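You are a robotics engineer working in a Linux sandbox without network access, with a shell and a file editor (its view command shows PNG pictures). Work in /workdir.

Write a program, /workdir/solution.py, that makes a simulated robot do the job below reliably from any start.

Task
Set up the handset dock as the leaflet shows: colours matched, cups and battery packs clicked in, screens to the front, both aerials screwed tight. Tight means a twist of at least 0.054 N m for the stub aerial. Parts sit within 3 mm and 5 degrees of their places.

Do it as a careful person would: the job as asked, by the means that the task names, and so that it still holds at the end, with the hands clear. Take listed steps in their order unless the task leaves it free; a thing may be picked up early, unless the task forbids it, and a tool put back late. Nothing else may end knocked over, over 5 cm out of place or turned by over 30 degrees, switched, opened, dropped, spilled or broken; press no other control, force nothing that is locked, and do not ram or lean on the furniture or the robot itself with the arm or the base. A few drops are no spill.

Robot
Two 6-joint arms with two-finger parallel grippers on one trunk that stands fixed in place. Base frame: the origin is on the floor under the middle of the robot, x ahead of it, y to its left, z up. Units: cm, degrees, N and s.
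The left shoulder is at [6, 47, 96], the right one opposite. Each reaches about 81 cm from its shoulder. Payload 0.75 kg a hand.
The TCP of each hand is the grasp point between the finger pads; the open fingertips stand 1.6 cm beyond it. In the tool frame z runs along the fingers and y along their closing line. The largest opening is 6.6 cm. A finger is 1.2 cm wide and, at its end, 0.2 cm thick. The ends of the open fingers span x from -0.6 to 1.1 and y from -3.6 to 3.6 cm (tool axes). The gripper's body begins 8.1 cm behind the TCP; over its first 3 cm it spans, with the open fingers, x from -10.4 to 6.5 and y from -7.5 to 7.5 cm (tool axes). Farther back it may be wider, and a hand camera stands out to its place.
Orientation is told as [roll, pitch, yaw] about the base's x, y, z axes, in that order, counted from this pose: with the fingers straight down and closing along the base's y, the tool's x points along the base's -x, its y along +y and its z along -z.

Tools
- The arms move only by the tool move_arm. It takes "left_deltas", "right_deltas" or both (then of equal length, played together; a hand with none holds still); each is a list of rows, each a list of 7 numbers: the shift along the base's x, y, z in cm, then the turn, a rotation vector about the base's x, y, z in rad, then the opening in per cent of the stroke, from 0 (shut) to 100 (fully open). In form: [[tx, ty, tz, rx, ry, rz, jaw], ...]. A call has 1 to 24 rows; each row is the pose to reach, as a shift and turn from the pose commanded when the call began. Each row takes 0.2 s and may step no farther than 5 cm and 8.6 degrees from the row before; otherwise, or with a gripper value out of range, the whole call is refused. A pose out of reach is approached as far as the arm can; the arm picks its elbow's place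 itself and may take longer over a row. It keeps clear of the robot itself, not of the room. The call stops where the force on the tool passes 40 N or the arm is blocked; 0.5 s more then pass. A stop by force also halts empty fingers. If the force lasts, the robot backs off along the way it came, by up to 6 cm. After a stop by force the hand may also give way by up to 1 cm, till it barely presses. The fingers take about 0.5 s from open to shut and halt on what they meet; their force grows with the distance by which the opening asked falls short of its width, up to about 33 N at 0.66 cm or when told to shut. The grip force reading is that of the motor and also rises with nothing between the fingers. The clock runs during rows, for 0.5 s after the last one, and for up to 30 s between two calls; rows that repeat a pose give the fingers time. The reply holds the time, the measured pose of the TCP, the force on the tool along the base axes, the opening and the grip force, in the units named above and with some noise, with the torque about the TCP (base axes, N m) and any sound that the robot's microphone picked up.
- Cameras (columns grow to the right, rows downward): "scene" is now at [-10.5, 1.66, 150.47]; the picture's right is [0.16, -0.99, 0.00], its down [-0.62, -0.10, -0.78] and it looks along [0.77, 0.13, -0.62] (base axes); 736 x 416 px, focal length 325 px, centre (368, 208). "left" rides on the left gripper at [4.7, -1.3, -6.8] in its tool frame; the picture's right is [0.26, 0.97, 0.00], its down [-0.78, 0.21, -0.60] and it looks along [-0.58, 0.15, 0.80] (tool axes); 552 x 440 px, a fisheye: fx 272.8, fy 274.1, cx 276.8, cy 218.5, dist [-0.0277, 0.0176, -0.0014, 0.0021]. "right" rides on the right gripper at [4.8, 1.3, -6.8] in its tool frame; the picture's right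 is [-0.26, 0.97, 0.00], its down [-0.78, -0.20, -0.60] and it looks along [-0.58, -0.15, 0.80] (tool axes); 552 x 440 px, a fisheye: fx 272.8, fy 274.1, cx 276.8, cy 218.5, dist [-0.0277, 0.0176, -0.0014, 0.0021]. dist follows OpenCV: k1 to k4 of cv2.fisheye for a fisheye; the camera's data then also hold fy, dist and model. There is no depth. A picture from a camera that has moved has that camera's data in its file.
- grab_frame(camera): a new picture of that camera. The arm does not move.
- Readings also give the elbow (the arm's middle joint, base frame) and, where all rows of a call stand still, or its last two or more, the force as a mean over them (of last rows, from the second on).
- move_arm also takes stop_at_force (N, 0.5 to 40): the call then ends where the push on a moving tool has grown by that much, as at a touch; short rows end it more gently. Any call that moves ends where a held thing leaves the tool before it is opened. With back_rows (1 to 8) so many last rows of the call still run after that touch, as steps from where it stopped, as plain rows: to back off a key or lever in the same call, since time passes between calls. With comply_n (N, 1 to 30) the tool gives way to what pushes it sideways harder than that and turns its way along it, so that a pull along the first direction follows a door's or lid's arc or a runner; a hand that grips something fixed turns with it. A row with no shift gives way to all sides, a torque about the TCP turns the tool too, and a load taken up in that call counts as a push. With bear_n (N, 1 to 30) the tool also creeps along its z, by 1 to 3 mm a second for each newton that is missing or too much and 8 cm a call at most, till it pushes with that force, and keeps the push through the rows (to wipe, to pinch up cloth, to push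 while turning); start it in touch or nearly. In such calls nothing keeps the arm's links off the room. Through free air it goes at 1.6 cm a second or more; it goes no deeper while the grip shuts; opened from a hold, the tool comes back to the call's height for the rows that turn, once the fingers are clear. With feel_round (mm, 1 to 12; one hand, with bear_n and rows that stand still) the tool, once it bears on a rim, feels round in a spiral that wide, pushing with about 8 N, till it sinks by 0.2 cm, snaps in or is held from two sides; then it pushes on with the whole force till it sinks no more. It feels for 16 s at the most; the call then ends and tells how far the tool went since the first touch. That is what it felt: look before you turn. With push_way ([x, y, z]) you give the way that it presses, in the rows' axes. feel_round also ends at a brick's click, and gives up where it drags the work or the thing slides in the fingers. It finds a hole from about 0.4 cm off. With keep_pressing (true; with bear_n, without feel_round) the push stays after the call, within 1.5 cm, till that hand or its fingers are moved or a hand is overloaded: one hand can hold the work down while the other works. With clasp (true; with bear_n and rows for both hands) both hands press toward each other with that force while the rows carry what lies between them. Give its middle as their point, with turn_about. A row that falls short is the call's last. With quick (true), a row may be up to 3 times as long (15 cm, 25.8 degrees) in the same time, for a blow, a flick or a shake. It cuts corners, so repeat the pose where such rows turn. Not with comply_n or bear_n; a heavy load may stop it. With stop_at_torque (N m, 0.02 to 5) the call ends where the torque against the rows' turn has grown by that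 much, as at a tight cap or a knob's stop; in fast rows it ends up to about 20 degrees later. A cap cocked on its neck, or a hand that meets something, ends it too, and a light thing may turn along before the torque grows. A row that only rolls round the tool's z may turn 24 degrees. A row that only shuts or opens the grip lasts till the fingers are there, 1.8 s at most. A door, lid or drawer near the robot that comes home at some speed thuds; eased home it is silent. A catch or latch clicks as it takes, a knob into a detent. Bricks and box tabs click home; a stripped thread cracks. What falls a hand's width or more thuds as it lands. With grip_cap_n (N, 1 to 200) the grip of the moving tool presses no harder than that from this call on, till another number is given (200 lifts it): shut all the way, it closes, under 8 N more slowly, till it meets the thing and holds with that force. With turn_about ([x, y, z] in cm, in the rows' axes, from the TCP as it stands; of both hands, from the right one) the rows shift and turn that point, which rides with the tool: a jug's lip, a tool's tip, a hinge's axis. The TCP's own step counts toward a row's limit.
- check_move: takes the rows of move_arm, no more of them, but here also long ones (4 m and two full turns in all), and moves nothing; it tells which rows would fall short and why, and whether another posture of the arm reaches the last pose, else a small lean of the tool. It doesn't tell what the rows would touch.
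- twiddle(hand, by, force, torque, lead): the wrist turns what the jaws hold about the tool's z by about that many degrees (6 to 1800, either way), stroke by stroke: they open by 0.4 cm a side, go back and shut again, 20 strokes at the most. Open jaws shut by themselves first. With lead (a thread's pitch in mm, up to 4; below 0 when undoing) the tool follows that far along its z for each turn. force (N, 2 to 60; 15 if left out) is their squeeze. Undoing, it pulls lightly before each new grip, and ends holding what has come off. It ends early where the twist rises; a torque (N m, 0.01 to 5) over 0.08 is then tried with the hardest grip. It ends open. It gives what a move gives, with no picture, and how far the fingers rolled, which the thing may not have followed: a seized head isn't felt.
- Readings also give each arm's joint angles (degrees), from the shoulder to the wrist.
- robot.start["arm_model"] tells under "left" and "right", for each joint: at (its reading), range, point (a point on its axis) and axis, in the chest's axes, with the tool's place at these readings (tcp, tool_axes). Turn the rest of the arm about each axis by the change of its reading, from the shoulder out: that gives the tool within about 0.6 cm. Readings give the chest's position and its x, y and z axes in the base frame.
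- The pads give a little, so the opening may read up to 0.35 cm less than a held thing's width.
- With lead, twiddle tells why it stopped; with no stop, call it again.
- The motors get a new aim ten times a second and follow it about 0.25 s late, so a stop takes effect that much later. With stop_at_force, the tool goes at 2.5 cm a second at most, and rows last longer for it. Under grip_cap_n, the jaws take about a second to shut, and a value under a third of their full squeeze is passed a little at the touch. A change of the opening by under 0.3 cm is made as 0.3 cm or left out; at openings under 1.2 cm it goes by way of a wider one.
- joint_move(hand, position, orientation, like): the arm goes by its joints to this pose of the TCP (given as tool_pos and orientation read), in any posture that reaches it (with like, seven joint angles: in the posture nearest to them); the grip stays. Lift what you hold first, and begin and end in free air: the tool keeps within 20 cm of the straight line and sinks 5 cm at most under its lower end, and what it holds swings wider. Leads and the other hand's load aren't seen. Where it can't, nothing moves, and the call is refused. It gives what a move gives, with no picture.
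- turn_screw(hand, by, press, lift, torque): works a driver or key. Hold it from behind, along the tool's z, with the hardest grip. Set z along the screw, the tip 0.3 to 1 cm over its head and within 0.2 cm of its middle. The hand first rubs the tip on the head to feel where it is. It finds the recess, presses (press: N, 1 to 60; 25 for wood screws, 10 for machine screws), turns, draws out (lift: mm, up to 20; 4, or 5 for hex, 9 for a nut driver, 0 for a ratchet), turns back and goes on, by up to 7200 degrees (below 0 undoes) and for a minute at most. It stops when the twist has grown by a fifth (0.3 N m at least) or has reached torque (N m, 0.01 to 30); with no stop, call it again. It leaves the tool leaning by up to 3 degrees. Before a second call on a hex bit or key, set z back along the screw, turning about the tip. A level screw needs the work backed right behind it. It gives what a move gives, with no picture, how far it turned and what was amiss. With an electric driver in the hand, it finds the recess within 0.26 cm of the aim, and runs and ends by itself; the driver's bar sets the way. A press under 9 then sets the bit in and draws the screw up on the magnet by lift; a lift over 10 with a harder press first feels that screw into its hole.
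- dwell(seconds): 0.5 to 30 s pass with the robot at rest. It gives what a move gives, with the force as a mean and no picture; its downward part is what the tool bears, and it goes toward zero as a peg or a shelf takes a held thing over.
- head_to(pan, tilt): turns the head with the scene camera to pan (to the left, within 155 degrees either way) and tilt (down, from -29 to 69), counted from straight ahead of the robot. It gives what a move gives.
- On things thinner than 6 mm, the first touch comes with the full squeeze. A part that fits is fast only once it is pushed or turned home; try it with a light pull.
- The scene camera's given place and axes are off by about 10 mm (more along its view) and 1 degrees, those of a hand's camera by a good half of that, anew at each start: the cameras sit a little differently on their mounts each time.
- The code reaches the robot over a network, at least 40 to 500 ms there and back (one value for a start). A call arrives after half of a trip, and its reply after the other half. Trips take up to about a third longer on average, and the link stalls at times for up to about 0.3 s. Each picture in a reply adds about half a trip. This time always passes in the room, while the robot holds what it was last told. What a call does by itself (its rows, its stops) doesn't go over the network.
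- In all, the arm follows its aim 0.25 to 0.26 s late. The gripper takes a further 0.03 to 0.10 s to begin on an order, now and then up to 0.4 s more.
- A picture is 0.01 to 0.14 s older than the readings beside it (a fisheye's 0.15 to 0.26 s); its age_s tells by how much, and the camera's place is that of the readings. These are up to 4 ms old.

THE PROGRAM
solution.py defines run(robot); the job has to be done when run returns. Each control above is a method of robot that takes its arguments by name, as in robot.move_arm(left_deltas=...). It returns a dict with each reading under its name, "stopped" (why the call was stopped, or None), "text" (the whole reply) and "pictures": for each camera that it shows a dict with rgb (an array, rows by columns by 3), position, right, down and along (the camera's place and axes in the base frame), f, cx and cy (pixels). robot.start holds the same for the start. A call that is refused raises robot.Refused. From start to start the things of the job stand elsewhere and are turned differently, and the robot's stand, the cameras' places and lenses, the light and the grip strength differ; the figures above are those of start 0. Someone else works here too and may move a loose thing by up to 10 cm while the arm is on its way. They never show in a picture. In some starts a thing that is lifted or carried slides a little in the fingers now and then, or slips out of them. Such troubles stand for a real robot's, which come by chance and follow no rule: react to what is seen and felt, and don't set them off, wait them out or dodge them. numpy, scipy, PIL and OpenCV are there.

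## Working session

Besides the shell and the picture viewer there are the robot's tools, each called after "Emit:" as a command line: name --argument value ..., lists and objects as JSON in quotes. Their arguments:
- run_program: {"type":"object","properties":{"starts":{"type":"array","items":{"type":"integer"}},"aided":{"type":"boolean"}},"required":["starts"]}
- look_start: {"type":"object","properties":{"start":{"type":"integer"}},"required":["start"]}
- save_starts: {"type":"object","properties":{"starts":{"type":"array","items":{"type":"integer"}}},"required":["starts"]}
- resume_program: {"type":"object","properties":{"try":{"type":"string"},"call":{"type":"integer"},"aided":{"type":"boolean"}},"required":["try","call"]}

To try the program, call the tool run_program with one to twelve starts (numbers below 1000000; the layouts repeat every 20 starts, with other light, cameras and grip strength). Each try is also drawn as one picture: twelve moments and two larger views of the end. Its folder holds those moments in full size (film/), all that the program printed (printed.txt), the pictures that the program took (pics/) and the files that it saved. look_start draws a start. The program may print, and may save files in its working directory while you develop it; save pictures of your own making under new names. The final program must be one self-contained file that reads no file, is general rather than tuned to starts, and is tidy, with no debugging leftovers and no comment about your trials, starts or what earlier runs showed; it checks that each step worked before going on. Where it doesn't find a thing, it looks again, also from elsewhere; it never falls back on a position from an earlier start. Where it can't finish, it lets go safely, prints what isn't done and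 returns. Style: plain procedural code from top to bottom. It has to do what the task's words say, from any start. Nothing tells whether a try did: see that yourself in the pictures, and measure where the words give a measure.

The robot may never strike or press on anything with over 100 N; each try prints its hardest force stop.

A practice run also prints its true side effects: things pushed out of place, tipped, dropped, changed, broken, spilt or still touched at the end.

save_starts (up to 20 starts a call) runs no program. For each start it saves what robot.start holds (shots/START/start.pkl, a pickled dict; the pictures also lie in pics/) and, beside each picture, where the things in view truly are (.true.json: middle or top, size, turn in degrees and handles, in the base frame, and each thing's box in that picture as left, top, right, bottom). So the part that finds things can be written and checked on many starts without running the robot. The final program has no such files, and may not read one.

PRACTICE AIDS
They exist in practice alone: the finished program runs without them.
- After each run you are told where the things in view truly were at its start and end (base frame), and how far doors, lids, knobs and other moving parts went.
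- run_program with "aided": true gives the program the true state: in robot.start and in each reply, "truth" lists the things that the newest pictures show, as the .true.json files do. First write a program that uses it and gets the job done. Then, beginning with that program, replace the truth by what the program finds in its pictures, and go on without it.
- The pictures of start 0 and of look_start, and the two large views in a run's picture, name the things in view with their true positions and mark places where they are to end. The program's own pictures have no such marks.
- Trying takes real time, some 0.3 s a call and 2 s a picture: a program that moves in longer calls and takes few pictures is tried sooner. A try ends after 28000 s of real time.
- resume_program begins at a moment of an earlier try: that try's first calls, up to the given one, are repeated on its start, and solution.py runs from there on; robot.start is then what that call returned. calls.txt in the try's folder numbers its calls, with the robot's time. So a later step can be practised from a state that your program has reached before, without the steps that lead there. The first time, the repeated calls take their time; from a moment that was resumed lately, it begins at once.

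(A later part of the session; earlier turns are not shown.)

```bash
cd /workdir && cat src/e_a_plan.py src/e_b_handle.py
```

```text
# ---------------------------------------------------------------- planning grasps

# For each kind: closing axis, width, the point between the pads, how far the fingertips reach past it, and a cost.
GRIPS = dict(
    handset=[(Y, 5.2, (0, 0, z), 0.7, 0.06 * abs(z - 6.5)) for z in (3, 5, 7, 9, 11)],
    cup=[(X, 3.8, (0, y, 2.2), 0.6, 0.3 * abs(y)) for y in (-1.5, 0, 1.5)] + [(X, 3.8, (0, 0, 2.1), 0.1, 0.7)]
    + [(Z, 4.2, (0, y, 2.1), 0.5, 0.7) for y in (-2.85, 2.85)] + [(Y, 6.2, (0, 0, 2.1), 0.6, 1.5)],
    pack=[(Y, 4.2, (1.55, 0, z), 0.65, 0.3 * abs(z)) for z in (-1.5, 0, 1.5)]
    + [(Y, 4.2, (1.15, 0, z), 0.15, 1.0) for z in (-1.5, 1.5)],
    stylus=[(Y, 0.98, (0, 0, 9.0), 0.7, 0.1), (Y, 0.74, (0, 0, 6.8), 0.7, 0.03),
            (Y, 0.74, (0, 0, 5), 0.7, 0), (Y, 0.74, (0, 0, 6), 0.1, 0.7)],
    aerial=[(Y, 1.08, (0, 0, z), 0.7, 0.04 * abs(z - 6)) for z in (7.6, 6)] + [(Y, 1.08, (0, 0, 5.5), 0.2, 0.7)])

STROKE_JAW = 2.4


def grasps_of(thing):
    """Tool poses in the thing's axes, with the widths, the openings to come with, and the costs."""
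    poses, widths, costs = [], [], []
    for closing, width, point, past, cost in GRIPS[thing["kind"]]:
        for side in (closing, -closing):
            along = np.roll(closing, 1)
            axes = turn(closing, np.arange(0, 360, 15)) @ frame(np.c_[np.cross(side, along), side, along])
            poses += list(shift(*point) @ axes @ shift(-PAD[0], 0, past - FINGER[0, 0]))
            widths, costs = widths + [width] * len(axes), costs + [cost] * len(axes)
    poses, widths = np.array(poses), np.array(widths)
    jaws = np.minimum(widths + 2.4, WIDEST)
    own = hand_room(where(thing) @ poses, jaws,
                    [other for other in placed() if other is thing or rides_on(other, thing["name"])])
    keep = own > 0.25
    return dict(pose=poses[keep], width=widths[keep], jaw=jaws[keep], cost=(costs + (1 - own) ** 2)[keep])


def spins_of(thing):
    """The turns that leave the thing looking the same."""
    return turn(Z, np.arange(0, 360, 15 if thing["is_rod"] else 360))


def hover_height(thing, poses, tools):
    """How far above these tool poses the fingertips, and the thing in them, are clear of what they work on."""
    top = apply(poses, corners(thing))[..., 2].max(-1)
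    return np.maximum(top - apply(tools, FINGER[0, 0] * Z)[..., 2] + 1.5, 4.5)


def rate(hand, thing, tools, jaws, heights, straightest=35):
    """What it costs the hand to work on the thing at these tool poses and come from so far above them."""
    cost = np.full(len(tools), np.inf)
    index = np.flatnonzero(tools[:, 2, 2] < 0.2)
    cost[index] = strain(joints_for(hand, tools[index]), straightest) + 0.15 * (1 + tools[index, 2, 2])
    index = np.flatnonzero(np.isfinite(cost))
    cost[index] += 0.3 * strain(joints_for(hand, lifted(tools[index], heights[index])), 26)
    index = np.flatnonzero(np.isfinite(cost))
    others = [other for other in placed() if other is not thing and not rides_on(other, thing["name"])]
    for some in np.array_split(index, 1 + len(index) // 3000):
        space = hand_room(tools[some], jaws[some], others, KEEP_OUT)
        cost[some] += np.where(space > 0.2, 2 * (1 - space) ** 2, np.inf)
    return cost


def rate_grasps(hand, thing, poses, grasps):
    """For each pose of the thing and each grasp, the least cost, and the pose spun so as to have it."""
    spun = poses[:, None, None] @ spins_of(thing)[:, None]
    tools = spun @ grasps["pose"]
    shape = tools.shape[:3]
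    cost = rate(hand, thing, tools.reshape(-1, 4, 4), np.broadcast_to(grasps["jaw"], shape).ravel(),
                hover_height(thing, spun, tools).ravel()).reshape(shape)
    return cost.min(1), spun[np.arange(len(poses))[:, None], cost.argmin(1), 0]


def free_arcs(hand, aerial, pose, grasps):
    """For each grasp, the widest arc (degrees) that the hand can turn the aerial: its anticlockwise end and width."""
    tools = pose @ turn(Z, np.arange(0, 360, 5))[:, None] @ grasps["pose"]
    count = tools.size // 16
    costs = rate(hand, aerial, tools.reshape(-1, 4, 4), np.full(count, STROKE_JAW), np.full(count, 4.5))
    free = costs.reshape(72, -1) < 1.6
    runs = np.zeros((144, free.shape[1]), int)
    for k, row in enumerate([*free, *free]):
        runs[k] = row * (runs[k - 1] + 1)
    return 5 * runs.argmax(0), 5 * np.clip(runs.max(0) - 1, 0, 24)


def view_cost(hand, grasps):
    """What it costs to aim a rod's end, which the hand's camera has to see past the fingertips."""
    end, tips = (point - ARM[hand]["mount"][:3, 3] for point in (inv(grasps["pose"])[:, :3, 3], FINGER[0, 0] * Z))
    clear = np.degrees(np.arctan2(end[:, 0], end[:, 2]) - np.arctan2(tips[0], tips[2]))
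    return np.where(clear < 9, 5, 0.012 * np.abs(clear - 22))


def free_stations(thing):
    """Poses in which the thing could be set down on the board for a new grasp, and their costs."""
    poses, costs = [], []
    for up, cost in RESTS[thing["kind"]]:
        if cost is not None:
            yaws = [0] if thing["is_rod"] and up is Z else np.arange(0, 360, 30)
            some = resting(thing, up, grid([-12.5, 0], np.arange(-36, 37, 6.0), yaws))
            keep = (ground_height(apply(some, corners(thing)) * 1.02) == 0).all(1) & (thing_room(thing, some, 2.2) >= 1)
            poses += list(some[keep])
            costs += [cost] * keep.sum()
    return np.array(poses).reshape(-1, 4, 4), np.array(costs)


def plan(thing, goal):
    """The first move on the cheapest way to bring the thing to the goal, setting it down for new grasps if need be.

    Returns the hand, the grasp, the poses to take it from and to, and whether that is the goal; or None.
    """
    grasps = grasps_of(thing)
    poses, rest_costs = np.array([where(thing), goal]), np.zeros(2)
    for with_stations in (False, True):
        if with_stations:
            poses, rest_costs = (np.concatenate(pair) for pair in zip((poses, rest_costs), free_stations(thing)))
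        costs, spun = (np.stack(column, 1)
                       for column in zip(*[rate_grasps(hand, thing, poses, grasps) for hand in HANDS]))
        costs = costs + grasps["cost"] / 2
        for pose in thing["failed"]:
            costs[:2] += 0.6 * (norm((grasps["pose"] - pose).reshape(-1, 16)) < 0.5)
        costs[1] = 1.5 * costs[1] + 0.8 * grasps["cost"] + 0.4 * (1 + (goal @ grasps["pose"])[:, 2, 2])
        for side, hand in enumerate(HANDS if thing["is_rod"] else ()):
            costs[1, side] += view_cost(hand, grasps)
            if thing["kind"] == "aerial":
                end, width = free_arcs(hand, thing, goal, grasps)
                costs[1, side] += 90 / (width + 1)
                spun[1, side] = goal @ turn(Z, end - 0.2 * width)
        to_go = np.full(len(poses), np.inf)
        to_go[1] = 0
        for _ in range(3 * with_stations):
            onward = (costs + to_go[:, None, None]).min(0)
            to_go[2:] = (costs[2:] + onward).min((1, 2)) + 1.5 + rest_costs[2:]
        total = costs[0] + costs + (to_go + 0.01 * norm(poses[:, :3, 3] - poses[0, :3, 3]))[:, None, None]
        if total.min() < 2:
            break
    if not np.isfinite(total.min()):
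        return None
    stop, side, k = np.unravel_index(total.argmin(), total.shape)
    grasp = {key: value[k] for key, value in grasps.items()}
    dev_note("plan", thing["name"], HANDS[side], "total", total.min(), "pick", costs[0, side, k], "place", costs[stop, side, k], "to", apply(poses[stop], thing["middle"]), poses[stop][2, :3], "grasp", apply(grasp["pose"], PAD), "dir", (spun[0, side, k] @ grasp["pose"])[:3, 2], (spun[stop, side, k] @ grasp["pose"])[:3, 2], np.degrees(joints_for(HANDS[side], spun[stop, side, k] @ grasp["pose"])).round())  # DEV
    return HANDS[side], grasp, spun[0, side, k], spun[stop, side, k], stop == 1


def plan_pinch(handset):
    """How to pinch the standing handset with its pack, or None.

    Returns the hand, its poses (in the handset's axes) to come down in and to pinch in, and the height to come from.
    Where the arm is too short for a square pinch, it comes down askew and the handset leans towards it in its cup.
    """
    leans = np.array([(0, pitch) for pitch in range(-20, 21, 5)] + [(7, pitch) for pitch in (-5, -2.5, 0, 2.5)])
    rolls = np.arange(-60, 61, 2.5)
    variant, y, z, roll, flip = grid(np.arange(len(leans)), [-0.7, 0, 0.7], [0, 0.3, 0.6, 1.3], rolls, [-90, 90]).T
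    lean, pitch = leans[variant.astype(int)].T
    poses = turn(Y, -lean) @ frame(place=np.c_[np.full(len(y), 0.5), y, BAY_MIDDLE + z]) @ turn(X, roll)
    poses = poses @ turn(Y, pitch) @ turn(Z, flip) @ frame(STRAIGHT_DOWN) @ shift(*-PAD)
    tools, jaws = where(handset) @ poses, np.full(len(poses), WIDEST)
    own, heights = hand_room(tools, jaws, [handset] + riders(handset)), hover_height(handset, where(handset), tools)
    can_enter, can_pinch = (own > 0.25) & (lean == 0), (z < 1) & (np.abs(pitch) <= 5)
    to_enter = np.where(can_enter, 0.5 * (pitch / 20) ** 2 + 0.1 * np.hypot(y, z) + (1 - own) ** 2, np.inf)
    to_pinch = np.where(can_pinch, (pitch / 4) ** 2 + 0.5 * (lean / 7) ** 2 + 2 * y ** 2 + 4 * z ** 2, np.inf)
    to_enter, to_pinch = (np.reshape([cost + rate(hand, handset, tools, jaws, above, 31) for hand in HANDS],
                                     (2, -1, 2 * len(rolls)))
                          for cost, above in ((to_enter, heights), (to_pinch, 0 * heights)))
    total = to_enter.min(1) + to_pinch.min(1)
    side, k = np.unravel_index(total.argmin(), total.shape)
    entry, last = (k + total.shape[1] * cost[side, :, k].argmin() for cost in (to_enter, to_pinch))
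    dev_note("pinch", handset["name"], HANDS[side], total.min(), "entry", pitch[entry], y[entry], z[entry], "pinch", lean[last], pitch[last], y[last], z[last], "roll", roll[k], np.degrees(joints_for(HANDS[side], np.array([lifted(tools[entry], heights[entry]), tools[entry], tools[last]]))[:, 2]).round())  # DEV
    return (HANDS[side], poses[entry], poses[last], heights[entry]) if np.isfinite(total.min()) else None


# ---------------------------------------------------------------- handling parts

SEARCH_LOW, SEARCH_HIGH = np.array([-22, -50]), np.array([25, 55])     # where on the table lost things are sought


def forget(thing):
    if is_placed(thing):
        thing["last_seen"] = where(thing)
    thing.update(on=None, at=None)
    dev_note("FORGET", thing["name"])  # DEV


def look_for(thing, near):
    """Looks about a place from side after side till it is clear how the thing lies. If found, returns the pictures."""
    pictures, margin = [], 0
    for _ in range(4):
        if margin < 0.25:
            pictures += look_at(np.r_[near, 2], HANDS, (22, 32), pictures)
            low, high = np.clip([near - 14, near + 14], SEARCH_LOW, SEARCH_HIGH) + [[0], [1]]
            margin = search(thing, pictures, low, high, len(pictures) > 2) if len(pictures) > 1 else 0
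            near = centre(thing)[:2] if margin else near
    dev_note("FOUND", thing["name"], near, margin, margin and centre(thing), margin and where(thing)[2, :3])  # DEV
    thing["is_doubtful"] = margin < 0.25
    return pictures if margin else []


def sightings(thing):
    """Looks over the whole table. Returns the places at which the thing's colour shows, those on the board first."""
    pictures, places = [], []
    for x, y in grid([-12, 8], [-36, -18, 0, 18, 36]):
        pictures += look_at(np.array([x, y, 2.0]), HANDS, (26, 36), pictures[-1:])
    images = [evidence(picture, thing) for picture in pictures]
    for low, high in ((BOARD_LOW, BOARD_HIGH), (SEARCH_LOW, SEARCH_HIGH)):
        for pose, merit in rough_guesses(thing, pictures, images, low, high)[:3]:
            place = apply(pose, thing["middle"])[:2]
            if merit > 0.03 and all(norm(place - other) > 8 for other in places):
                places.append(place)
    return places


def find(thing):
    """Looks for a thing where it was last, then all over the table, and sees whether a loose pack is still in it."""
    forget(thing)
    last_places = [] if thing["last_seen"] is None else [apply(thing["last_seen"], thing["middle"])[:2]]
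    for attempt in range(3):
        for place in sightings(thing) if attempt else last_places:
            pictures = look_for(thing, place)
            for pack in [pack for pack in riders(thing) if pictures and not is_clicked(pack)]:
                before = pack["at"]
                fit(pictures, pack, leeway(0.2, 2), 4)
                pack["at"] = before
                if centre(pack)[2] < ground_height(centre(pack)) or (pack["shown"] > 40 and not is_confirmed(pack)):
                    forget(pack)
            if pictures:
                return True
    return False


def holds(hand, thing):
    return thing["on"] == hand and opening(hand) > min(0.8 * thing["half"].min(), 0.3)


def is_in_place(picture, host):
    """Sees where the dock or a handset on the board lies now. Tells whether it seems to be about where it was."""
    if host is THINGS["dock"]:
        return track(picture, host, DOCK_LEEWAY) or not is_refuted(host)
    if track(picture, host, SLIDING) is False:
        forget(host)
    return is_placed(host)


def inspect(hand, thing, host=None):
    """Sees how the thing lies in the fingers, and where its host lies. Tells whether both are about as expected."""
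    if not holds(hand, thing):
        return False
    picture = look(hand)
    if track(picture, thing, leeway([0.25, 0.08, 0.25], [1.5, 4, 1.5], tool(hand)[:3, :3]), 3.5) is False:
        return False
    return host is None or is_in_place(picture, host)


def pick(hand, thing, grasp):
    """Takes the thing with this grasp and lifts it. Tells whether the hand then holds it."""
    planned = where(thing) @ grasp["pose"]
    height = hover_height(thing, where(thing), planned)
    park(other_hand(hand))
    if not travel(hand, joints_for(hand, lifted(planned, height)), grasp["jaw"]):
        return False
    for is_down in (False, True):
        if track(look(hand), thing, rest_leeway(thing, where(thing)), 1 if is_down else 3) is False:
            thing["failed"].append(grasp["pose"])
            forget(thing)
            break
        target = min(where(thing) @ spins_of(thing) @ grasp["pose"], key=lambda pose: norm(between(planned, pose)[3:]))
        error = between(planned, target, PAD)
        if norm(error[:3]) > (0.6 if is_down else 1.0) or norm(error[3:]) > 0.2:
            break
        planned = target
        if not is_down and not descend(hand, lifted(target, 0.1), 0.2):
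            thing["failed"].append(grasp["pose"])
            break
        if is_down:
            settle(hand, target, 0.13, 5, upright=0.7)
            grip(hand, 0, grip_cap_n=200)
            if abs(opening(hand) + 0.1 - grasp["width"]) > 0.35:
                thing["failed"].append(grasp["pose"])
                grip(hand, grasp["jaw"])
                break
            error, across = between(target, tool(hand), PAD), tool(hand)[:3, 1]
            error = np.r_[across * (error[:3] @ across), error[3:] - across * (error[3:] @ across)]
            attach(thing, hand, moved(target @ inv(grasp["pose"]), error, apply(target, PAD)))
            ARM[hand]["down"] = -tool(hand)[2, :3] * [1, 0, 1]
            rise(hand, height)
            return True
    dev_note("NOPICK", thing["name"], opening(hand))  # DEV
    rise(hand, planned[2, 3] + height - tool(hand)[2, 3])
    return False


def drag_clear(thing):
    """Draws a thing that lies too close to others for a grasp a little into the open, under the shut fingertips."""
    pose, above = where(thing), centre(thing) + 20 * Z
    surface = above[2] - cast(present_scene(), above, -Z[None])["depth"][0]
    top = np.r_[above[:2], max(surface, apply(pose, corners(thing))[:, 2].max() - 1)]
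    if top[2] > ground_height(top) + 5 or thing_room(thing, pose[None], 5)[0] >= 1:
        return False
    steps = apply(turn(Z, np.arange(0, 360, 30)), 4 * X)
    space = sum(thing_room(thing, frame(place=share * steps) @ pose, 5) for share in (0.3, 1))
    space += ground_height(top + 1.6 * steps) >= 0
    step = shift(*steps[space.argmax()])
    lean, heading, spin = grid([0, 20], np.arange(0, 360, 45), np.arange(0, 360, 30)).T
    tips = shift(*top) @ turn(Z, heading) @ turn(Y, lean) @ turn(Z, spin) @ frame(STRAIGHT_DOWN)
    tools = tips @ shift(-PAD[0], 0, -FINGER[0, 0])
    shut, heights = np.zeros(len(tools)), np.full(len(tools), 4.5)
    costs = np.array([sum(rate(hand, thing, some, shut, heights) for some in (tools, step @ tools)) for hand in HANDS])
    if not np.isfinite(costs.min()):
        return False
    side, k = np.unravel_index(costs.argmin(), costs.shape)
    hand, target = HANDS[side], tools[k]
    dev_note("DRAG", thing["name"], hand, top, step[:3, 3], costs.min(), lean[k])  # DEV
    park(other_hand(hand))
    if travel(hand, joints_for(hand, lifted(target, 4.5)), 0) and descend(hand, target, 0.25):
        for pose in (target, step @ target):
            nudge(hand, pose, -4 * Z, step=0.4)
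            dev_note("     dragged", between(pose, tool(hand)), LINK["reading"][hand + "_contact_force"])  # DEV
    rise(hand, 4.5)
    forget(thing)
    return True


def come_down(hand, host, target, height, jaw):
    """Brings the open hand from so far above down to target(), which goes with the host. Tells whether it did."""
    park(other_hand(hand))
    if not travel(hand, joints_for(hand, lifted(target(), height)), jaw):
        return False
    if not is_in_place(look(hand), host) or not descend(hand, target(), 0.25):
        return False
    settle(hand, target(), 0.2, 4)
    return True


def carry(hand, thing, pose):
    """Brings the held thing over this pose. Tells whether it got there with it."""
    target = pose @ inv(thing["at"])
    height = hover_height(thing, pose, target)
    for share in (1, 1, 0.85, 0.7):
        joints = joints_for(hand, lifted(target, share * height))
        if holds(hand, thing) and np.isfinite(strain(joints, 20)) and travel(hand, joints):
            return holds(hand, thing)
    return False


def let_go(hand, thing, jaw, onto=None):
    """Eases the hand, opens it and draws it up."""
    nudge(hand, tool(hand), push=np.zeros(3))
    height = hover_height(thing, where(thing), tool(hand))
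    attach(thing, onto)
    grip(hand, jaw)
    rise(hand, height)


def put_down(hand, thing, pose, jaw):
    """Sets the held thing, which hangs over this pose, down in it."""
    target = pose @ inv(thing["at"])
    descend(hand, lifted(target, 0.3), 0.25)
    settle(hand, lifted(target, 0.4), 0.2, 3, apply(inv(target), apply(pose, thing["middle"]) * [1, 1, 0]))
    for depth in (0, 0.15, 0.4, 0.7):
        before = tool(hand)[2, 3] - target[2, 3]
        nudge(hand, lifted(target, -depth), push=np.zeros(3))
        dev_part("down", hand, thing, pose)  # DEV
        after = tool(hand)[2, 3] - target[2, 3]
        if after < -0.1 or (depth > 0 and before - 0.03 < after < 0.3):
            break
    was_held = holds(hand, thing)
    let_go(hand, thing, jaw)
    set_pose(thing, shift(*(centre(thing) - apply(pose, thing["middle"])) * [1, 1, 0]) @ pose)
    if not was_held or thing["is_doubtful"]:
        forget(thing)


def set_aside(hand, thing, jaw):
    """Frees the hand: sets the thing down on the board if it is still held, and else notes that it is lost."""
    dev_note("ASIDE", thing["name"], opening(hand))  # DEV
    poses, costs = free_stations(thing)
    for fall in (0, 0.5, 1, 1.5):
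        if holds(hand, thing) and len(poses):
            rated, spun = rate_grasps(hand, thing, lifted(poses, fall),
                                      dict(pose=inv(thing["at"])[None], jaw=np.array([jaw])))
            total = costs + rated[:, 0] + 0.2 * norm((spun[:, 0] - where(thing))[:, :3, :3].reshape(-1, 9))
            if np.isfinite(total).any() and carry(hand, thing, spun[total.argmin(), 0]):
                inspect(hand, thing)
                put_down(hand, thing, spun[total.argmin(), 0], jaw)
                if fall:
                    forget(thing)
                return
    forget(thing)
    grip(hand, WIDEST)


def give_up(hand, thing, grasp):
    """Sets the thing aside, so that it can be taken in another way, and makes sure of the dock's place."""
    thing["failed"].append(grasp["pose"])
    set_aside(hand, thing, grasp["jaw"])
    relocate_dock()


def has_stayed(hand, thing, seat, weights, within):
    """Looks, from elsewhere too if need be, whether the thing that was let go is within so many cm of its seat."""
    host, pictures, seen = THINGS[thing["on"]], [look(hand)], None
    for attempt in range(3):
        if attempt:
            pictures += look_at(centre(thing), [hand], (15, 24), pictures)
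        set_pose(thing, seat())
        track(pictures[-1], host, DOCK_LEEWAY if host["name"] == "dock" else SLIDING)
        if track(pictures[-1], thing, weights):
            seen = where(thing)
            dev_part("LEFT", hand, thing, seat())  # DEV
            if (np.abs(apply(inv(seat()) @ seen, corners(thing)) - corners(thing)) < within).all():
                set_pose(thing, seat())
                return True
    if seen is None:
        forget(thing)
    else:
        attach(thing, None, seen)
    return False


def fetch(thing, goal_of, host=None):
    """Brings a loose thing over its goal in the host. Returns the hand that holds it, grasp and goal; or None."""
    for _ in range(12):
        if not all(other is None or is_placed(other) or find(other) for other in (thing, host)) or goal_of() is None:
            return None
        move = plan(thing, goal_of())
        if move is None:
            if drag_clear(thing):
                continue
            return None
        hand, grasp, start, stop, is_goal = move
        set_pose(thing, start)
        if not pick(hand, thing, grasp):
            continue
        if not carry(hand, thing, stop) or not inspect(hand, thing, host if is_goal else None):
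            give_up(hand, thing, grasp)
        elif is_goal:
            return hand, grasp, stop
        else:
            put_down(hand, thing, stop, grasp["jaw"])
    return None
```

```bash
cd /workdir && cat dev/lean.py && for d in runs/032_*; do echo $d; awk '/plan .* stylus/{s=1} /DONE the blue stylus/{s=0} s' $d/log.txt | grep -E "lower 0.00|LEFT|TRUTH .*stylus|DONE" | awk '/lower 0.00/{p=1} p{print} /DONE/{p=0}' | cut -c1-170; done | head -70; grep -n "pop" runs/032_*/log.txt
```

```text
import sys, re, glob, numpy as np
np.set_printoptions(suppress=True, linewidth=220, precision=2, floatmode='fixed', sign=' ')
BAY = dict(blue=11, green=1, yellow=-9)
def rel(p, dock, yaw, c):
    a = np.radians(yaw); R = np.array([[np.cos(a), -np.sin(a)], [np.sin(a), np.cos(a)]])
    return R.T @ (p[:2] - dock[:2]) - [-3.6, BAY[c] - 5]
for run in sorted(sum([glob.glob(f'/workdir/runs/{b}_*') for b in sys.argv[1:]], [])):
    log = open(f'{run}/log.txt').read().splitlines()
    last, dock, done, fin, cups = {}, (np.zeros(3), 0), {}, {}, {}
    for l in log:
        m = re.search(r'TRUTH\s+(\w+) stylus \[(.*?)\].*yaw (\S+) tilt (\S+)', l)
        if m: last[m[1]] = (np.array(m[2].split(), float), m[3], m[4])
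        m = re.search(r'TRUTH\s+dock \[(.*?)\].*yaw (\S+)', l)
        if m: dock = (np.array(m[1].split(), float), float(m[2]))
        m = re.search(r'DONE the (\w+) stylus', l)
        if m: done[m[1]] = (rel(last[m[1]][0], *dock, m[1]), last[m[1]][0][2], last[m[1]][1], last[m[1]][2])
        m = re.search(r'final (\w+) stylus \[(.*?)\] yaw (\S+) tilt (\S+)', l)
        if m: fin[m[1]] = (np.array(m[2].split(), float), m[3], m[4])
        m = re.search(r'final (\w+) cup \[(.*?)\]', l)
        if m: cups[m[1]] = np.array(m[2].split(), float)
    if len(cups) < 3: continue
    d = cups['blue'] - cups['yellow']; yaw = np.degrees(np.arctan2(-d[0], d[1])); mid = np.mean(list(cups.values()), 0) - d / 20
    print(run[-12:], ' | '.join(f"{c[0]} {done[c][0]} {done[c][3]} -> {rel(fin[c][0], mid, yaw, c)} {fin[c][2]}" for c in done if c in fin))
runs/032_start123
[531 1040s cpu49]        lower 0.00 0 [0.12 0.01 0.16] [-0.1 -0.2 -0. ] F [0. 1. 3.] gap 0.66
[532 1042s cpu49]        lower 0.00 4 [ 0.07 -0.01  0.04] [-0.1 -0.1 -0. ] F [2. 3. 8.] gap 0.66
[537 1048s cpu50]       TRUTH  green stylus [-3.7 -4.1  5.7] mine-true [-0.06  0.05  0.11] yaw 57.0 tilt 0
[537 1048s cpu50]        LEFT [-0.05 -0.01  0.12] [ 0.  -0.4  0. ] F [ 0. -1. -4.] M [0.07, -0.07, -0.08] gap 3.16
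[537 1048s cpu50] DONE the green stylus
[563 1094s cpu51]        lower 0.00 0 [ 0.17 -0.03  0.24] [-0.1 -0.2  0.1] F [ 1. -1.  7.] gap 0.66
[564 1095s cpu51]        lower 0.00 4 [0.16 0.   0.19] [-0.  -0.2  0.2] F [-3. -3. 10.] gap 0.66
[569 1102s cpu51]       TRUTH  yellow stylus [ -3.4 -14.1   5.7] mine-true [-0.15  0.06  0.35] yaw 85.0 tilt 4
[569 1102s cpu51]        LEFT [0.09 0.01 0.36] [ 0.1 -2.  -0. ] F [-0. -0. -5.] M [0.07, -0.06, -0.04] gap 3.16
[569 1102s cpu51] DONE the yellow stylus
[599 1159s cpu53]        lower 0.00 0 [0.1  0.07 0.37] [-0.3  0.1  0.2] F [ 0. -1.  5.] gap 0.66
[600 1160s cpu53]        lower 0.00 3 [0.07 0.   0.01] [-0.2 -0.1  0.2] F [ 1. -1.  4.] gap 0.66
[601 1162s cpu53]        lower 0.00 4 [ 0.08  0.01 -0.  ] [-0.3 -0.3  0.5] F [ 1.  2. 11.] gap 0.66
[606 1168s cpu53]       TRUTH  blue stylus [-3.4  5.9  5.7] mine-true [-0.29  0.09  0.27] yaw 216.0 tilt 4
[606 1168s cpu53]        LEFT [ 0.11 -0.    0.27] [ 0.3 -1.7 -0. ] F [-1. -0. -5.] M [0.04, -0.07, -0.01] gap 3.2
runs/032_start134
[577 960s cpu54]        lower 0.00 0 [-0.01 -0.05  0.07] [-0.2  0.1  0.2] F [-6. -6.  4.] gap 0.67
[578 961s cpu54]        lower 0.00 4 [ 0.   -0.04  0.07] [-0.1  0.  -0.2] F [-5. -5.  7.] gap 0.67
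[583 966s cpu54]       TRUTH  green stylus [-3.7 -4.1  5.7] mine-true [-0.06  0.18  0.03] yaw 44.0 tilt 1
[583 966s cpu54]        LEFT [0.05 0.03 0.02] [-0.2 -0.6 -0. ] F [ 1.  1. -5.] M [0.06, -0.06, 0.0] gap 3.18
[583 966s cpu54] DONE the green stylus
[607 1001s cpu55]        lower 0.00 0 [0.13 0.11 0.3 ] [ 0.1 -0.2  0. ] F [0. 0. 5.] gap 0.67
[608 1002s cpu55]        lower 0.00 4 [0.14 0.1  0.3 ] [ 0.1 -0.2  0. ] F [-0.  0. 10.] gap 0.67
[613 1007s cpu55]       TRUTH  yellow stylus [ -3.5 -14.    5.7] mine-true [-0.28  0.19  0.37] yaw 30.0 tilt 3
[613 1007s cpu55]        LEFT [-0.16  0.07  0.34] [-0.8  1.3  0. ] F [-1.  0. -4.] M [0.06, -0.08, -0.02] gap 3.18
[613 1007s cpu55] DONE the yellow stylus
[637 1044s cpu56]        lower 0.00 0 [0.06 0.11 0.33] [ 0.1 -0.6  0.1] F [1. 2. 4.] gap 0.63
[638 1045s cpu56]        lower 0.00 3 [0.07 0.1  0.33] [ 0.1 -0.6  0.1] F [-1. -1.  8.] gap 0.63
[639 1046s cpu56]        lower 0.00 7 [0.07 0.1  0.34] [ 0.1 -0.4 -0.1] F [-2. -1. 12.] gap 0.63
[644 1052s cpu57]       TRUTH  blue stylus [-3.5  6.   5.7] mine-true [-0.17  0.14  0.11] yaw 55.0 tilt 2
[644 1052s cpu57]        LEFT [-0.07  0.04  0.12] [-0.2  1.   0. ] F [-0.  0. -5.] M [0.05, -0.03, 0.04] gap 3.15
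runs/032_start141
[503 807s cpu48]        lower 0.00 0 [0.06 0.1  0.12] [ 0.  -0.2 -0. ] F [ 1. -1.  4.] gap 0.68
[504 808s cpu48]        lower 0.00 4 [0.06 0.09 0.11] [-0.2 -0.2  0.4] F [-0.  0.  7.] gap 0.68
[509 813s cpu49]       TRUTH  green stylus [-3.4 -4.   5.7] mine-true [-0.11  0.07  0.22] yaw 59.0 tilt 4
[509 813s cpu49]        LEFT [0.06 0.05 0.22] [-0.3  1.3  0. ] F [ 0. -0. -5.] M [0.06, -0.06, -0.02] gap 3.16
[509 813s cpu49] DONE the green stylus
[533 847s cpu50]        lower 0.00 0 [0.09 0.04 0.1 ] [-0.  -0.1 -0.3] F [-1. -0.  6.] gap 0.68
[534 848s cpu50]        lower 0.00 4 [0.1  0.03 0.08] [-0.2 -0.2 -0. ] F [-1. -1. 12.] gap 0.68
[539 854s cpu50]       TRUTH  yellow stylus [ -3.4 -14.1   5.7] mine-true [-0.24  0.19  0.29] yaw 64.0 tilt 3
[539 854s cpu50]        LEFT [-0.14  0.04  0.27] [-0.4  1.5  0. ] F [-1. -0. -5.] M [0.08, -0.05, 0.0] gap 3.16
[539 854s cpu50] DONE the yellow stylus
[563 888s cpu52]        lower 0.00 0 [0.05 0.08 0.23] [ 0.2 -0.1  0.1] F [2. 1. 4.] gap 0.68
[564 889s cpu52]        lower 0.00 4 [0.04 0.05 0.12] [ 0.2 -0.1  0. ] F [-3. -4.  7.] gap 0.68
[569 895s cpu52]       TRUTH  blue stylus [-3.4  5.9  5.7] mine-true [-0.21  0.11  0.25] yaw 99.0 tilt 4
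[569 895s cpu52]        LEFT [-0.02  0.06  0.26] [1.1 1.4 0. ] F [-1.  0. -6.] M [0.07, -0.04, -0.02] gap 3.16
runs/032_start144
[527 1019s cpu51]        lower 0.00 0 [0.04 0.04 0.06] [ 0.2 -0.1  0.1] F [0. 1. 3.] gap 0.66
[528 1020s cpu51]        lower 0.00 4 [ 0.02 -0.04  0.05] [ 0.1 -0.1 -0.1] F [-4. -4.  7.] gap 0.66
[533 1027s cpu51]       TRUTH  green stylus [-3.4 -4.1  5.7] mine-true [-0.11  0.03  0.28] yaw 12.0 tilt 3
[533 1027s cpu51]        LEFT [ 0.02 -0.03  0.28] [0.3 1.2 0. ] F [-1. -0. -4.] M [0.03, -0.08, -0.06] gap 3.16
[533 1027s cpu51] DONE the green stylus
[554 1064s cpu52]        lower 0.00 0 [0.09 0.1  0.18] [ 0.  -0.1  0.4] F [1. 2. 6.] gap 0.66
[555 1065s cpu52]        lower 0.00 4 [0.12 0.13 0.17] [ 0.1 -0.2  0.2] F [ 1.  0. 11.] gap 0.66
[560 1072s cpu53]       TRUTH  yellow stylus [ -3.4 -14.    5.7] mine-true [-0.2   0.03  0.52] yaw 74.0 tilt 4
[560 1072s cpu53]        LEFT [-0.14 -0.01  0.53] [-0.7  2.1 -0. ] F [-0. -1. -4.] M [0.02, -0.06, -0.03] gap 3.16
[560 1072s cpu53] DONE the yellow stylus
[590 1124s cpu54]        lower 0.00 0 [0.09 0.02 0.15] [ 0.1 -0.1 -0.2] F [-1. -4.  2.] gap 0.66
[591 1126s cpu54]        lower 0.00 4 [ 0.01 -0.06 -0.03] [-0.1  0.2 -0.3] F [-2. -7.  4.] gap 0.66
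[596 1132s cpu55]       TRUTH  blue stylus [-3.4  6.   5.7] mine-true [-0.19 -0.04  0.24] yaw 99.0 tilt 4
[596 1132s cpu55]        LEFT [-0.05  0.    0.24] [ 0.4  1.7 -0. ] F [-0. -1. -4.] M [0.11, -0.08, -0.02] gap 3.16
runs/032_start153
[546 913s cpu53]        lower 0.00 0 [ 0.07 -0.09  0.06] [ 0.1 -0.1 -0.1] F [-0. -1.  3.] gap 0.67
[547 914s cpu53]        lower 0.00 4 [ 0.05 -0.07 -0.01] [ 0.1  0.  -0.1] F [ 0. -1.  6.] gap 0.67
[552 920s cpu53]       TRUTH  green stylus [-3.6 -4.   5.7] mine-true [-0.02  0.08  0.15] yaw 6.0 tilt 0
[552 920s cpu53]        LEFT [0.04 0.03 0.15] [-0.5 -0.6 -0. ] F [-0. -0. -5.] M [0.03, -0.07, 0.01] gap 3.18
[552 920s cpu53] DONE the green stylus
[574 954s cpu54]        lower 0.00 0 [0.02 0.   0.09] [-0.  -0.  -0.1] F [2. 1. 3.] gap 0.67
[575 955s cpu54]        lower 0.00 4 [0.09 0.08 0.07] [ 0.2 -0.3  0.1] F [ 3.  2. 11.] gap 0.67
runs/032_start167/log.txt:628:[584 1018s cpu54]   !! move_arm None ['heard: snap, pop']
```

```bash
cd /workdir && sed -n 615,640p runs/032_start167/log.txt | cut -c1-220; grep -h "heard" runs/03[0-2]_*/log.txt | sed 's/.*heard/heard/' | sort | uniq -c; grep -h "plan .* stylus" runs/032_*/log.txt | cut -c1-260
```

```text
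[562 977s cpu53]        lower 0.97 0 [0.17 0.08 1.2 ] [ 0.  -0.2  0.4] F [1. 1. 4.] gap 5.15
[563 978s cpu53]        lower 0.00 0 [0.22 0.09 0.59] [-0.  -0.6  0.4] F [-2. -1.  6.] gap 5.15
[564 979s cpu53]        lower 0.00 3 [0.15 0.05 0.04] [-0.2 -0.2  0.5] F [-4. -5.  4.] gap 5.15
[565 980s cpu53]        lower 0.00 4 [0.17 0.07 0.02] [-0.1 -0.4  0.3] F [5. 3. 6.] gap 5.15
[570 986s cpu53]     fit 176 [570] | dock 0.96 76 [ 0.02 -0.04  0.  ] [-0. -0.  0.] cam [-0.01  0.02 -0.01] [0. 0. 0.]
[570 986s cpu53]       TRUTH  dock [0. 0. 2.] mine-true [-0.11  0.03 -0.01] yaw 0.0 tilt 0
[570 986s cpu53]     fit 177 [570] | yellow handset 0.99 378 [0.04 0.   0.03] [-0.1  0.3 -1.2] cam [-0. -0. -0.] [0. 0. 0.]
[570 986s cpu53]       TRUTH  yellow handset [-0.1 -9.   9.5] mine-true [0.06 0.04 0.09] yaw 179.0 tilt 90
[570 986s cpu53]        LEFT [ 0.   -0.01  0.03] [-0.1  0.3 -1.2] F [-0. -0. -4.] M [0.04, -0.08, 0.02] gap 6.55
[570 986s cpu53] DONE the yellow handset
[570 986s cpu54] pinch green handset left 8.06 entry -20.0 0.7 1.3 pinch 7.0 -5.0 0.7 0.6 roll -20.0 [31. 43. 33.]
[575 1001s cpu54]     fit 178 [575] | dock 0.97 776 [ 0.05 -0.03  0.  ] [-0.   0.  -0.2] cam [-0.02  0.01 -0.03] [ 0. -0.  0.]
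[575 1001s cpu54]       TRUTH  dock [0. 0. 2.] mine-true [-0.07 -0.01 -0.01] yaw 0.0 tilt 0
[584 1018s cpu54]   !! move_arm None ['heard: snap, pop']
[584 1018s cpu54] PINCH 3.51 [ 0.15  0.23  0.3  -0.01 -0.    0.  ]
[585 1019s cpu54]   !! move_arm None ['heard: snap']
[589 1025s cpu54] DONE the green handset's pack
[589 1025s cpu55] pinch blue handset left 0.06 entry 0.0 0.0 0.0 pinch 0.0 0.0 0.0 0.0 roll -35.0 [47. 56. 56.]
[591 1029s cpu55]     fit 179 [591] | dock 0.95 336 [ 0.01 -0.   -0.  ] [-0. -0.  0.] cam [-0.    0.    0.04] [ 0.  0. -0.]
[591 1029s cpu55]       TRUTH  dock [0. 0. 2.] mine-true [-0.06 -0.01 -0.01] yaw 0.0 tilt 0
[600 1046s cpu55]   !! move_arm None ['heard: snap']
[600 1046s cpu55] PINCH 3.42 [-0.05 -0.06 -0.11 -0.   -0.   -0.  ]
[604 1052s cpu55] DONE the blue handset's pack
[604 1052s cpu56] pinch yellow handset right 0.09 entry 0.0 0.0 0.0 pinch 0.0 0.0 0.0 0.0 roll 42.5 [48. 55. 55.]
[607 1063s cpu56]     fit 180 [607] | dock 0.96 446 [0.   0.02 0.  ] [-0.  0. -0.] cam [-0.   -0.01 -0.01] [ 0.1 -0.   0. ]
[607 1063s cpu56]       TRUTH  dock [0. 0. 2.] mine-true [-0.06  0.01 -0.01] yaw 0.0 tilt 0
      5 heard: pop']
    132 heard: snap']
      1 heard: snap, pop']
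[508 1003s cpu48] plan green stylus right total 0.36 pick 0.02 place 0.12 to [-3.61 -4.06  5.7 ] [-0.  0.  1.] grasp [0.01 0.   6.78] dir [ 0.08 -0.24 -0.97] [ 0.26  0.   -0.97] [ 57.  31.  89. -16.  49.  70.]
[537 1048s cpu50] plan yellow stylus right total 0.33 pick 0.03 place 0.12 to [ -3.64 -14.03   5.7 ] [0. 0. 1.] grasp [-0.01  0.    6.78] dir [-0.04 -0.28 -0.96] [ 0.26  0.   -0.97] [ 49.  19. 110. -18.  39.  65.]
[569 1102s cpu51] plan blue stylus right total 0.61 pick 0.04 place 0.15 to [-3.72  5.96  5.7 ] [0. 0. 1.] grasp [-0.01  0.    6.78] dir [-0.44  0.3  -0.85] [ 0.5   0.   -0.87] [ 68.  45.  68. -33.  56.  87.]
[555 930s cpu53] plan green stylus right total 0.36 pick 0.02 place 0.12 to [-3.68 -4.07  5.71] [-0. -0.  1.] grasp [0.01 0.   4.98] dir [ 0.38 -0.26 -0.89] [ 0.48  0.13 -0.87] [ 45.  45.  73. -26.  39.  42.]
[583 966s cpu54] plan yellow stylus right total 0.32 pick 0.02 place 0.12 to [ -3.78 -13.97   5.72] [-0. -0.  1.] grasp [0.01 0.   4.98] dir [ 0.39 -0.27 -0.88] [ 0.5  -0.   -0.87] [ 39.  36.  89. -36.  36.  61.]
[613 1007s cpu55] plan blue stylus right total 0.7 pick 0.04 place 0.24 to [-3.72  6.05  5.69] [-0. -0.  1.] grasp [0.01 0.   4.99] dir [ 0.49 -0.49 -0.72] [ 0.68  0.18 -0.71] [ 55.  56.  56. -48.  40.  65.]
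[479 776s cpu47] plan green stylus right total 0.35 pick 0.02 place 0.11 to [-3.63 -3.98  5.71] [-0. -0.  1.] grasp [0.01 0.   4.98] dir [ 0.19 -0.44 -0.88] [ 0.5  -0.   -0.87] [ 51.  30. 101. -39.  37.  84.]
[509 813s cpu49] plan yellow stylus right total 0.31 pick 0.02 place 0.11 to [ -3.66 -14.01   5.71] [-0. -0.  1.] grasp [0.01 0.   4.98] dir [ 0.04 -0.51 -0.86] [ 0.48 -0.13 -0.87] [ 44.  22. 114. -45.  36.  98.]
[539 854s cpu50] plan blue stylus right total 0.56 pick 0.02 place 0.11 to [-3.7   6.01  5.69] [-0. -0.  1.] grasp [0.01 0.   4.98] dir [ 0.   -0.52 -0.86] [ 0.48  0.13 -0.87] [ 56.  39.  83. -30.  39.  65.]
[505 983s cpu50] plan green stylus right total 0.35 pick 0.02 place 0.11 to [-3.61 -3.99  5.7 ] [-0. -0.  1.] grasp [0.01 0.   6.78] dir [ 0.2  -0.08 -0.98] [ 0.26 -0.   -0.97] [ 60.  40.  74. -17.  58.  67.]
[533 1027s cpu51] plan yellow stylus right total 0.31 pick 0.02 place 0.11 to [ -3.6  -14.02   5.7 ] [-0. -0.  1.] grasp [0.01 0.   6.78] dir [ 0.07 -0.24 -0.97] [ 0.25  0.07 -0.97] [ 52.  24. 102. -15.  40.  46.]
[560 1072s cpu53] plan blue stylus right total 0.58 pick 0.02 place 0.13 to [-3.7   5.97  5.7 ] [-0.  0.  1.] grasp [0.01 0.   4.98] dir [-0.01 -0.52 -0.86] [ 0.48  0.13 -0.87] [ 68.  52.  58. -31.  53.  67.]
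[521 879s cpu52] plan green stylus right total 0.36 pick 0.02 place 0.12 to [-3.62 -4.02  5.7 ] [-0. -0.  1.] grasp [0.01 0.   6.78] dir [ 0.2  -0.04 -0.98] [ 0.26 -0.   -0.97] [ 53.  38.  77. -19.  55.  59.]
[552 920s cpu54] plan yellow stylus right total 0.32 pick 0.02 place 0.12 to [ -3.6  -14.     5.71] [-0. -0.  1.] grasp [0.01 0.   6.78] dir [ 0.09 -0.23 -0.97] [ 0.13  0.22 -0.97] [ 38.  24. 102.   4.  39. -30.]
[580 960s cpu55] plan blue stylus right total 0.57 pick 0.02 place 0.12 to [-3.61  6.    5.7 ] [-0. -0.  1.] grasp [0.01 0.   4.98] dir [ 0.08 -0.5  -0.86] [ 0.48  0.13 -0.87] [ 62.  48.  66. -33.  47.  61.]
[620 1087s cpu56] plan green stylus right total 0.37 pick 0.02 place 0.13 to [-3.66 -3.99  5.71] [-0. -0.  1.] grasp [0.01 0.   4.98] dir [ 0.39 -0.24 -0.89] [ 0.48  0.13 -0.87] [ 48.  50.  61. -20.  43.  44.]
[652 1130s cpu58] plan yellow stylus right total 0.33 pick 0.02 place 0.13 to [ -3.64 -13.93   5.72] [-0. -0.  1.] grasp [0.01 0.   6.78] dir [ 0.2  -0.06 -0.98] [ 0.07  0.25 -0.97] [ 32.  44.  66.  14.  58. -50.]
[682 1174s cpu60] plan blue stylus right total 1.1 pick 0.05 place 0.62 to [-3.64  6.08  5.69] [-0. -0.  1.] grasp [0.01 0.   6.79] dir [ 0.33  0.58 -0.74] [ 0.61  0.35 -0.71] [ 53.  58.  49. -28.  33.  42.]
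```

```bash
cd /workdir && for f in $(grep -l "heard.*pop" runs/0[23]*/log.txt); do echo $f; grep -n -B3 -A5 "heard.*pop" $f | grep -v "fit \|TRUTH" | cut -c1-200; done | head -120
```

```text
runs/022_start20/log.txt
614:[606 1184s cpu51]   !! move_arm None ['heard: pop']
615-[607 1190s cpu51]   !! move_arm None ['heard: snap']
616-[608 1191s cpu51] PINCH 3.88 [-0.58 -0.5   0.19  0.    0.01 -0.01]
617-[611 1197s cpu52] pinch green handset left 6.04 [ 0.34 -0.32 -0.88] [0.55 0.8  8.01] [ -40.   53.   44.   -2.   52. -136.]
618-[612 1198s cpu52]   !! move_arm None ['left hand out of reach, approached as far as the arm can: row 2 (row 2: the arm is stretched; short by 1.9 cm and 2.0 degrees)']
619-[612 1198s cpu52] pinch green handset left 5.98 [ 0.34 -0.32 -0.88] [0.55 0.8  8.01] [ -40.   53.   45.   -2.   51. -136.]
runs/022_start21/log.txt
1375-[1083 1922s cpu90] ATTEMPT aerial 1 left [ 0.31 -0.26  0.  ]
1376:[1084 1924s cpu90]   !! move_arm None ['heard: pop']
1381-[1096 1946s cpu90]        hover [ 1.86  2.77 -0.45] [  5.5  -8.4 -14.3] F [ 1.  0. -4.] gap 0.97
runs/025_start46/log.txt
507-[457 785s cpu50] pinch green handset left 0.93 entry -10.0 0.7 0.6 pinch 7.0 0.0 0.0 0.0 roll -12.5 [46. 57. 54.]
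510:[468 813s cpu51]   !! move_arm None ['heard: pop']
511-[469 814s cpu51]   !! move_arm None ['heard: snap']
512-[469 814s cpu51] PINCH 3.42 [ 0.04  0.02  0.08 -0.    0.    0.  ]
513-[474 822s cpu51] DONE the green handset's pack
514-[474 822s cpu52] pinch blue handset left 0.0 entry 0.0 0.0 0.0 pinch 0.0 0.0 0.0 0.0 roll -2.5 [52. 62. 62.]
runs/025_start49/log.txt
539-[540 827s cpu55] pinch green handset left 8.17 entry -20.0 0.7 1.3 pinch 7.0 -5.0 0.7 0.6 roll -20.0 [34. 46. 36.]
542:[553 855s cpu56]   !! move_arm None ['heard: pop']
543-[554 856s cpu56]   !! move_arm None ['heard: snap']
544-[554 856s cpu56] PINCH 3.47 [-0.14 -0.12  0.45 -0.   -0.   -0.01]
545-[559 863s cpu56] DONE the green handset's pack
546-[559 863s cpu57] pinch blue handset left 0.07 entry 0.0 0.0 0.0 pinch 0.0 0.0 0.0 0.0 roll -37.5 [51. 59. 59.]
runs/027_start74/log.txt
597-[576 993s cpu60] pinch green handset right 7.83 entry -20.0 -0.7 1.3 pinch 7.0 -5.0 -0.7 0.6 roll 20.0 [34. 45. 35.]
600:[587 1022s cpu60]   !! move_arm None ['heard: pop']
601-[588 1023s cpu60]   !! move_arm None ['heard: snap']
602-[588 1023s cpu60] PINCH 3.48 [-0.01 -0.07  0.21 -0.    0.   -0.  ]
603-[589 1024s cpu60]   !! move_arm None ['heard: snap']
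604-[593 1030s cpu60] DONE the green handset's pack
605-[593 1030s cpu61] pinch blue handset left 0.11 entry 0.0 0.0 0.0 pinch 0.0 0.0 0.0 0.0 roll -50.0 [50. 56. 56.]
runs/029_start120/log.txt
716-[600 894s cpu64] pinch green handset left 6.37 entry -20.0 0.7 1.3 pinch 7.0 -5.0 0.7 0.3 roll -17.5 [31. 44. 34.]
719:[614 923s cpu64]   !! move_arm None ['heard: pop']
720-[615 924s cpu64]   !! move_arm None ['heard: snap']
721-[615 924s cpu64] PINCH 3.48 [ 0.02  0.12 -0.16  0.01  0.    0.  ]
722-[620 930s cpu64] DONE the green handset's pack
723-[620 930s cpu65] pinch blue handset left 0.05 entry 0.0 0.0 0.0 pinch 0.0 0.0 0.0 0.0 roll -32.5 [48. 57. 57.]
runs/029_start126/log.txt
649-[498 922s cpu60] pinch green handset left 0.81 entry -10.0 0.7 0.3 pinch 7.0 0.0 0.0 0.0 roll -10.0 [42. 54. 50.]
652:[509 952s cpu61]   !! move_arm None ['heard: pop']
653-[510 953s cpu61]   !! move_arm None ['heard: snap']
654-[510 953s cpu61] PINCH 3.4 [-0.04 -0.08  0.08  0.    0.   -0.  ]
655-[515 962s cpu61] DONE the green handset's pack
656-[515 962s cpu62] pinch blue handset left 0.0 entry 0.0 0.0 0.0 pinch 0.0 0.0 0.0 0.0 roll -2.5 [52. 62. 62.]
runs/030_start149/log.txt
625-[525 837s cpu61] pinch green handset left 7.77 entry -20.0 0.7 1.3 pinch 7.0 -5.0 0.7 0.6 roll -20.0 [34. 45. 36.]
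628:[538 866s cpu62]   !! move_arm None ['heard: pop']
629-[539 867s cpu62]   !! move_arm None ['heard: snap']
630-[539 867s cpu62] PINCH 3.48 [-0.01 -0.06  0.16 -0.    0.    0.  ]
631-[544 874s cpu62] DONE the green handset's pack
632-[544 874s cpu63] pinch blue handset left 0.06 entry 0.0 0.0 0.0 pinch 0.0 0.0 0.0 0.0 roll -35.0 [49. 57. 57.]
runs/031_start120/log.txt
639-[534 810s cpu64] pinch green handset left 6.34 entry -20.0 0.7 1.3 pinch 7.0 -5.0 0.7 0.3 roll -17.5 [32. 44. 34.]
642:[549 840s cpu65]   !! move_arm None ['heard: pop']
643-[550 841s cpu65]   !! move_arm None ['heard: snap']
644-[550 841s cpu65] PINCH 3.48 [-0.03 -0.14  0.91 -0.   -0.01 -0.  ]
645-[555 848s cpu65] DONE the green handset's pack
646-[555 848s cpu66] pinch blue handset left 0.05 entry 0.0 0.0 0.0 pinch 0.0 0.0 0.0 0.0 roll -32.5 [48. 57. 57.]
runs/031_start131/log.txt
646-[551 966s cpu63] pinch green handset right 6.41 entry -20.0 -0.7 1.3 pinch 7.0 -5.0 -0.7 0.3 roll 17.5 [31. 44. 33.]
649:[566 1001s cpu63]   !! move_arm None ['heard: pop']
650-[567 1002s cpu63]   !! move_arm None ['heard: snap']
651-[567 1002s cpu63] PINCH 3.49 [-0.05 -0.06  0.01 -0.    0.    0.  ]
652-[572 1009s cpu63] DONE the green handset's pack
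653-[572 1009s cpu64] pinch blue handset left 0.14 entry 0.0 0.0 0.0 pinch 0.0 0.0 0.0 0.0 roll -55.0 [50. 54. 54.]
runs/031_start134/log.txt
689-[540 910s cpu69] pinch green handset right 7.71 entry -20.0 -0.7 1.3 pinch 7.0 -5.0 -0.7 0.6 roll 20.0 [35. 46. 36.]
692:[554 936s cpu69]   !! move_arm None ['heard: pop']
693-[556 943s cpu69]   !! move_arm None ['heard: snap']
694-[556 943s cpu69] PINCH 3.48 [ 0.06 -0.04 -0.25 -0.    0.   -0.  ]
695-[561 950s cpu69] DONE the green handset's pack
696-[561 950s cpu70] pinch blue handset left 0.11 entry 0.0 0.0 0.0 pinch 0.0 0.0 0.0 0.0 roll -50.0 [50. 56. 56.]
runs/031_start149/log.txt
636-[527 846s cpu61] pinch green handset left 6.71 entry -20.0 0.7 1.3 pinch 7.0 -5.0 0.7 0.3 roll -17.5 [29. 42. 31.]
639:[541 876s cpu62]   !! move_arm None ['heard: pop']
640-[542 877s cpu62]   !! move_arm None ['heard: snap']
641-[542 877s cpu62] PINCH 3.48 [ 0.12  0.02  0.06  0.    0.   -0.  ]
642-[547 884s cpu62] DONE the green handset's pack
643-[547 884s cpu63] pinch blue handset left 0.06 entry 0.0 0.0 0.0 pinch 0.0 0.0 0.0 0.0 roll -35.0 [49. 57. 57.]
runs/032_start167/log.txt
625-[570 986s cpu54] pinch green handset left 8.06 entry -20.0 0.7 1.3 pinch 7.0 -5.0 0.7 0.6 roll -20.0 [31. 43. 33.]
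628:[584 1018s cpu54]   !! move_arm None ['heard: snap, pop']
629-[584 1018s cpu54] PINCH 3.51 [ 0.15  0.23  0.3  -0.01 -0.    0.  ]
630-[585 1019s cpu54]   !! move_arm None ['heard: snap']
631-[589 1025s cpu54] DONE the green handset's pack
632-[589 1025s cpu55] pinch blue handset left 0.06 entry 0.0 0.0 0.0 pinch 0.0 0.0 0.0 0.0 roll -35.0 [47. 56. 56.]
```

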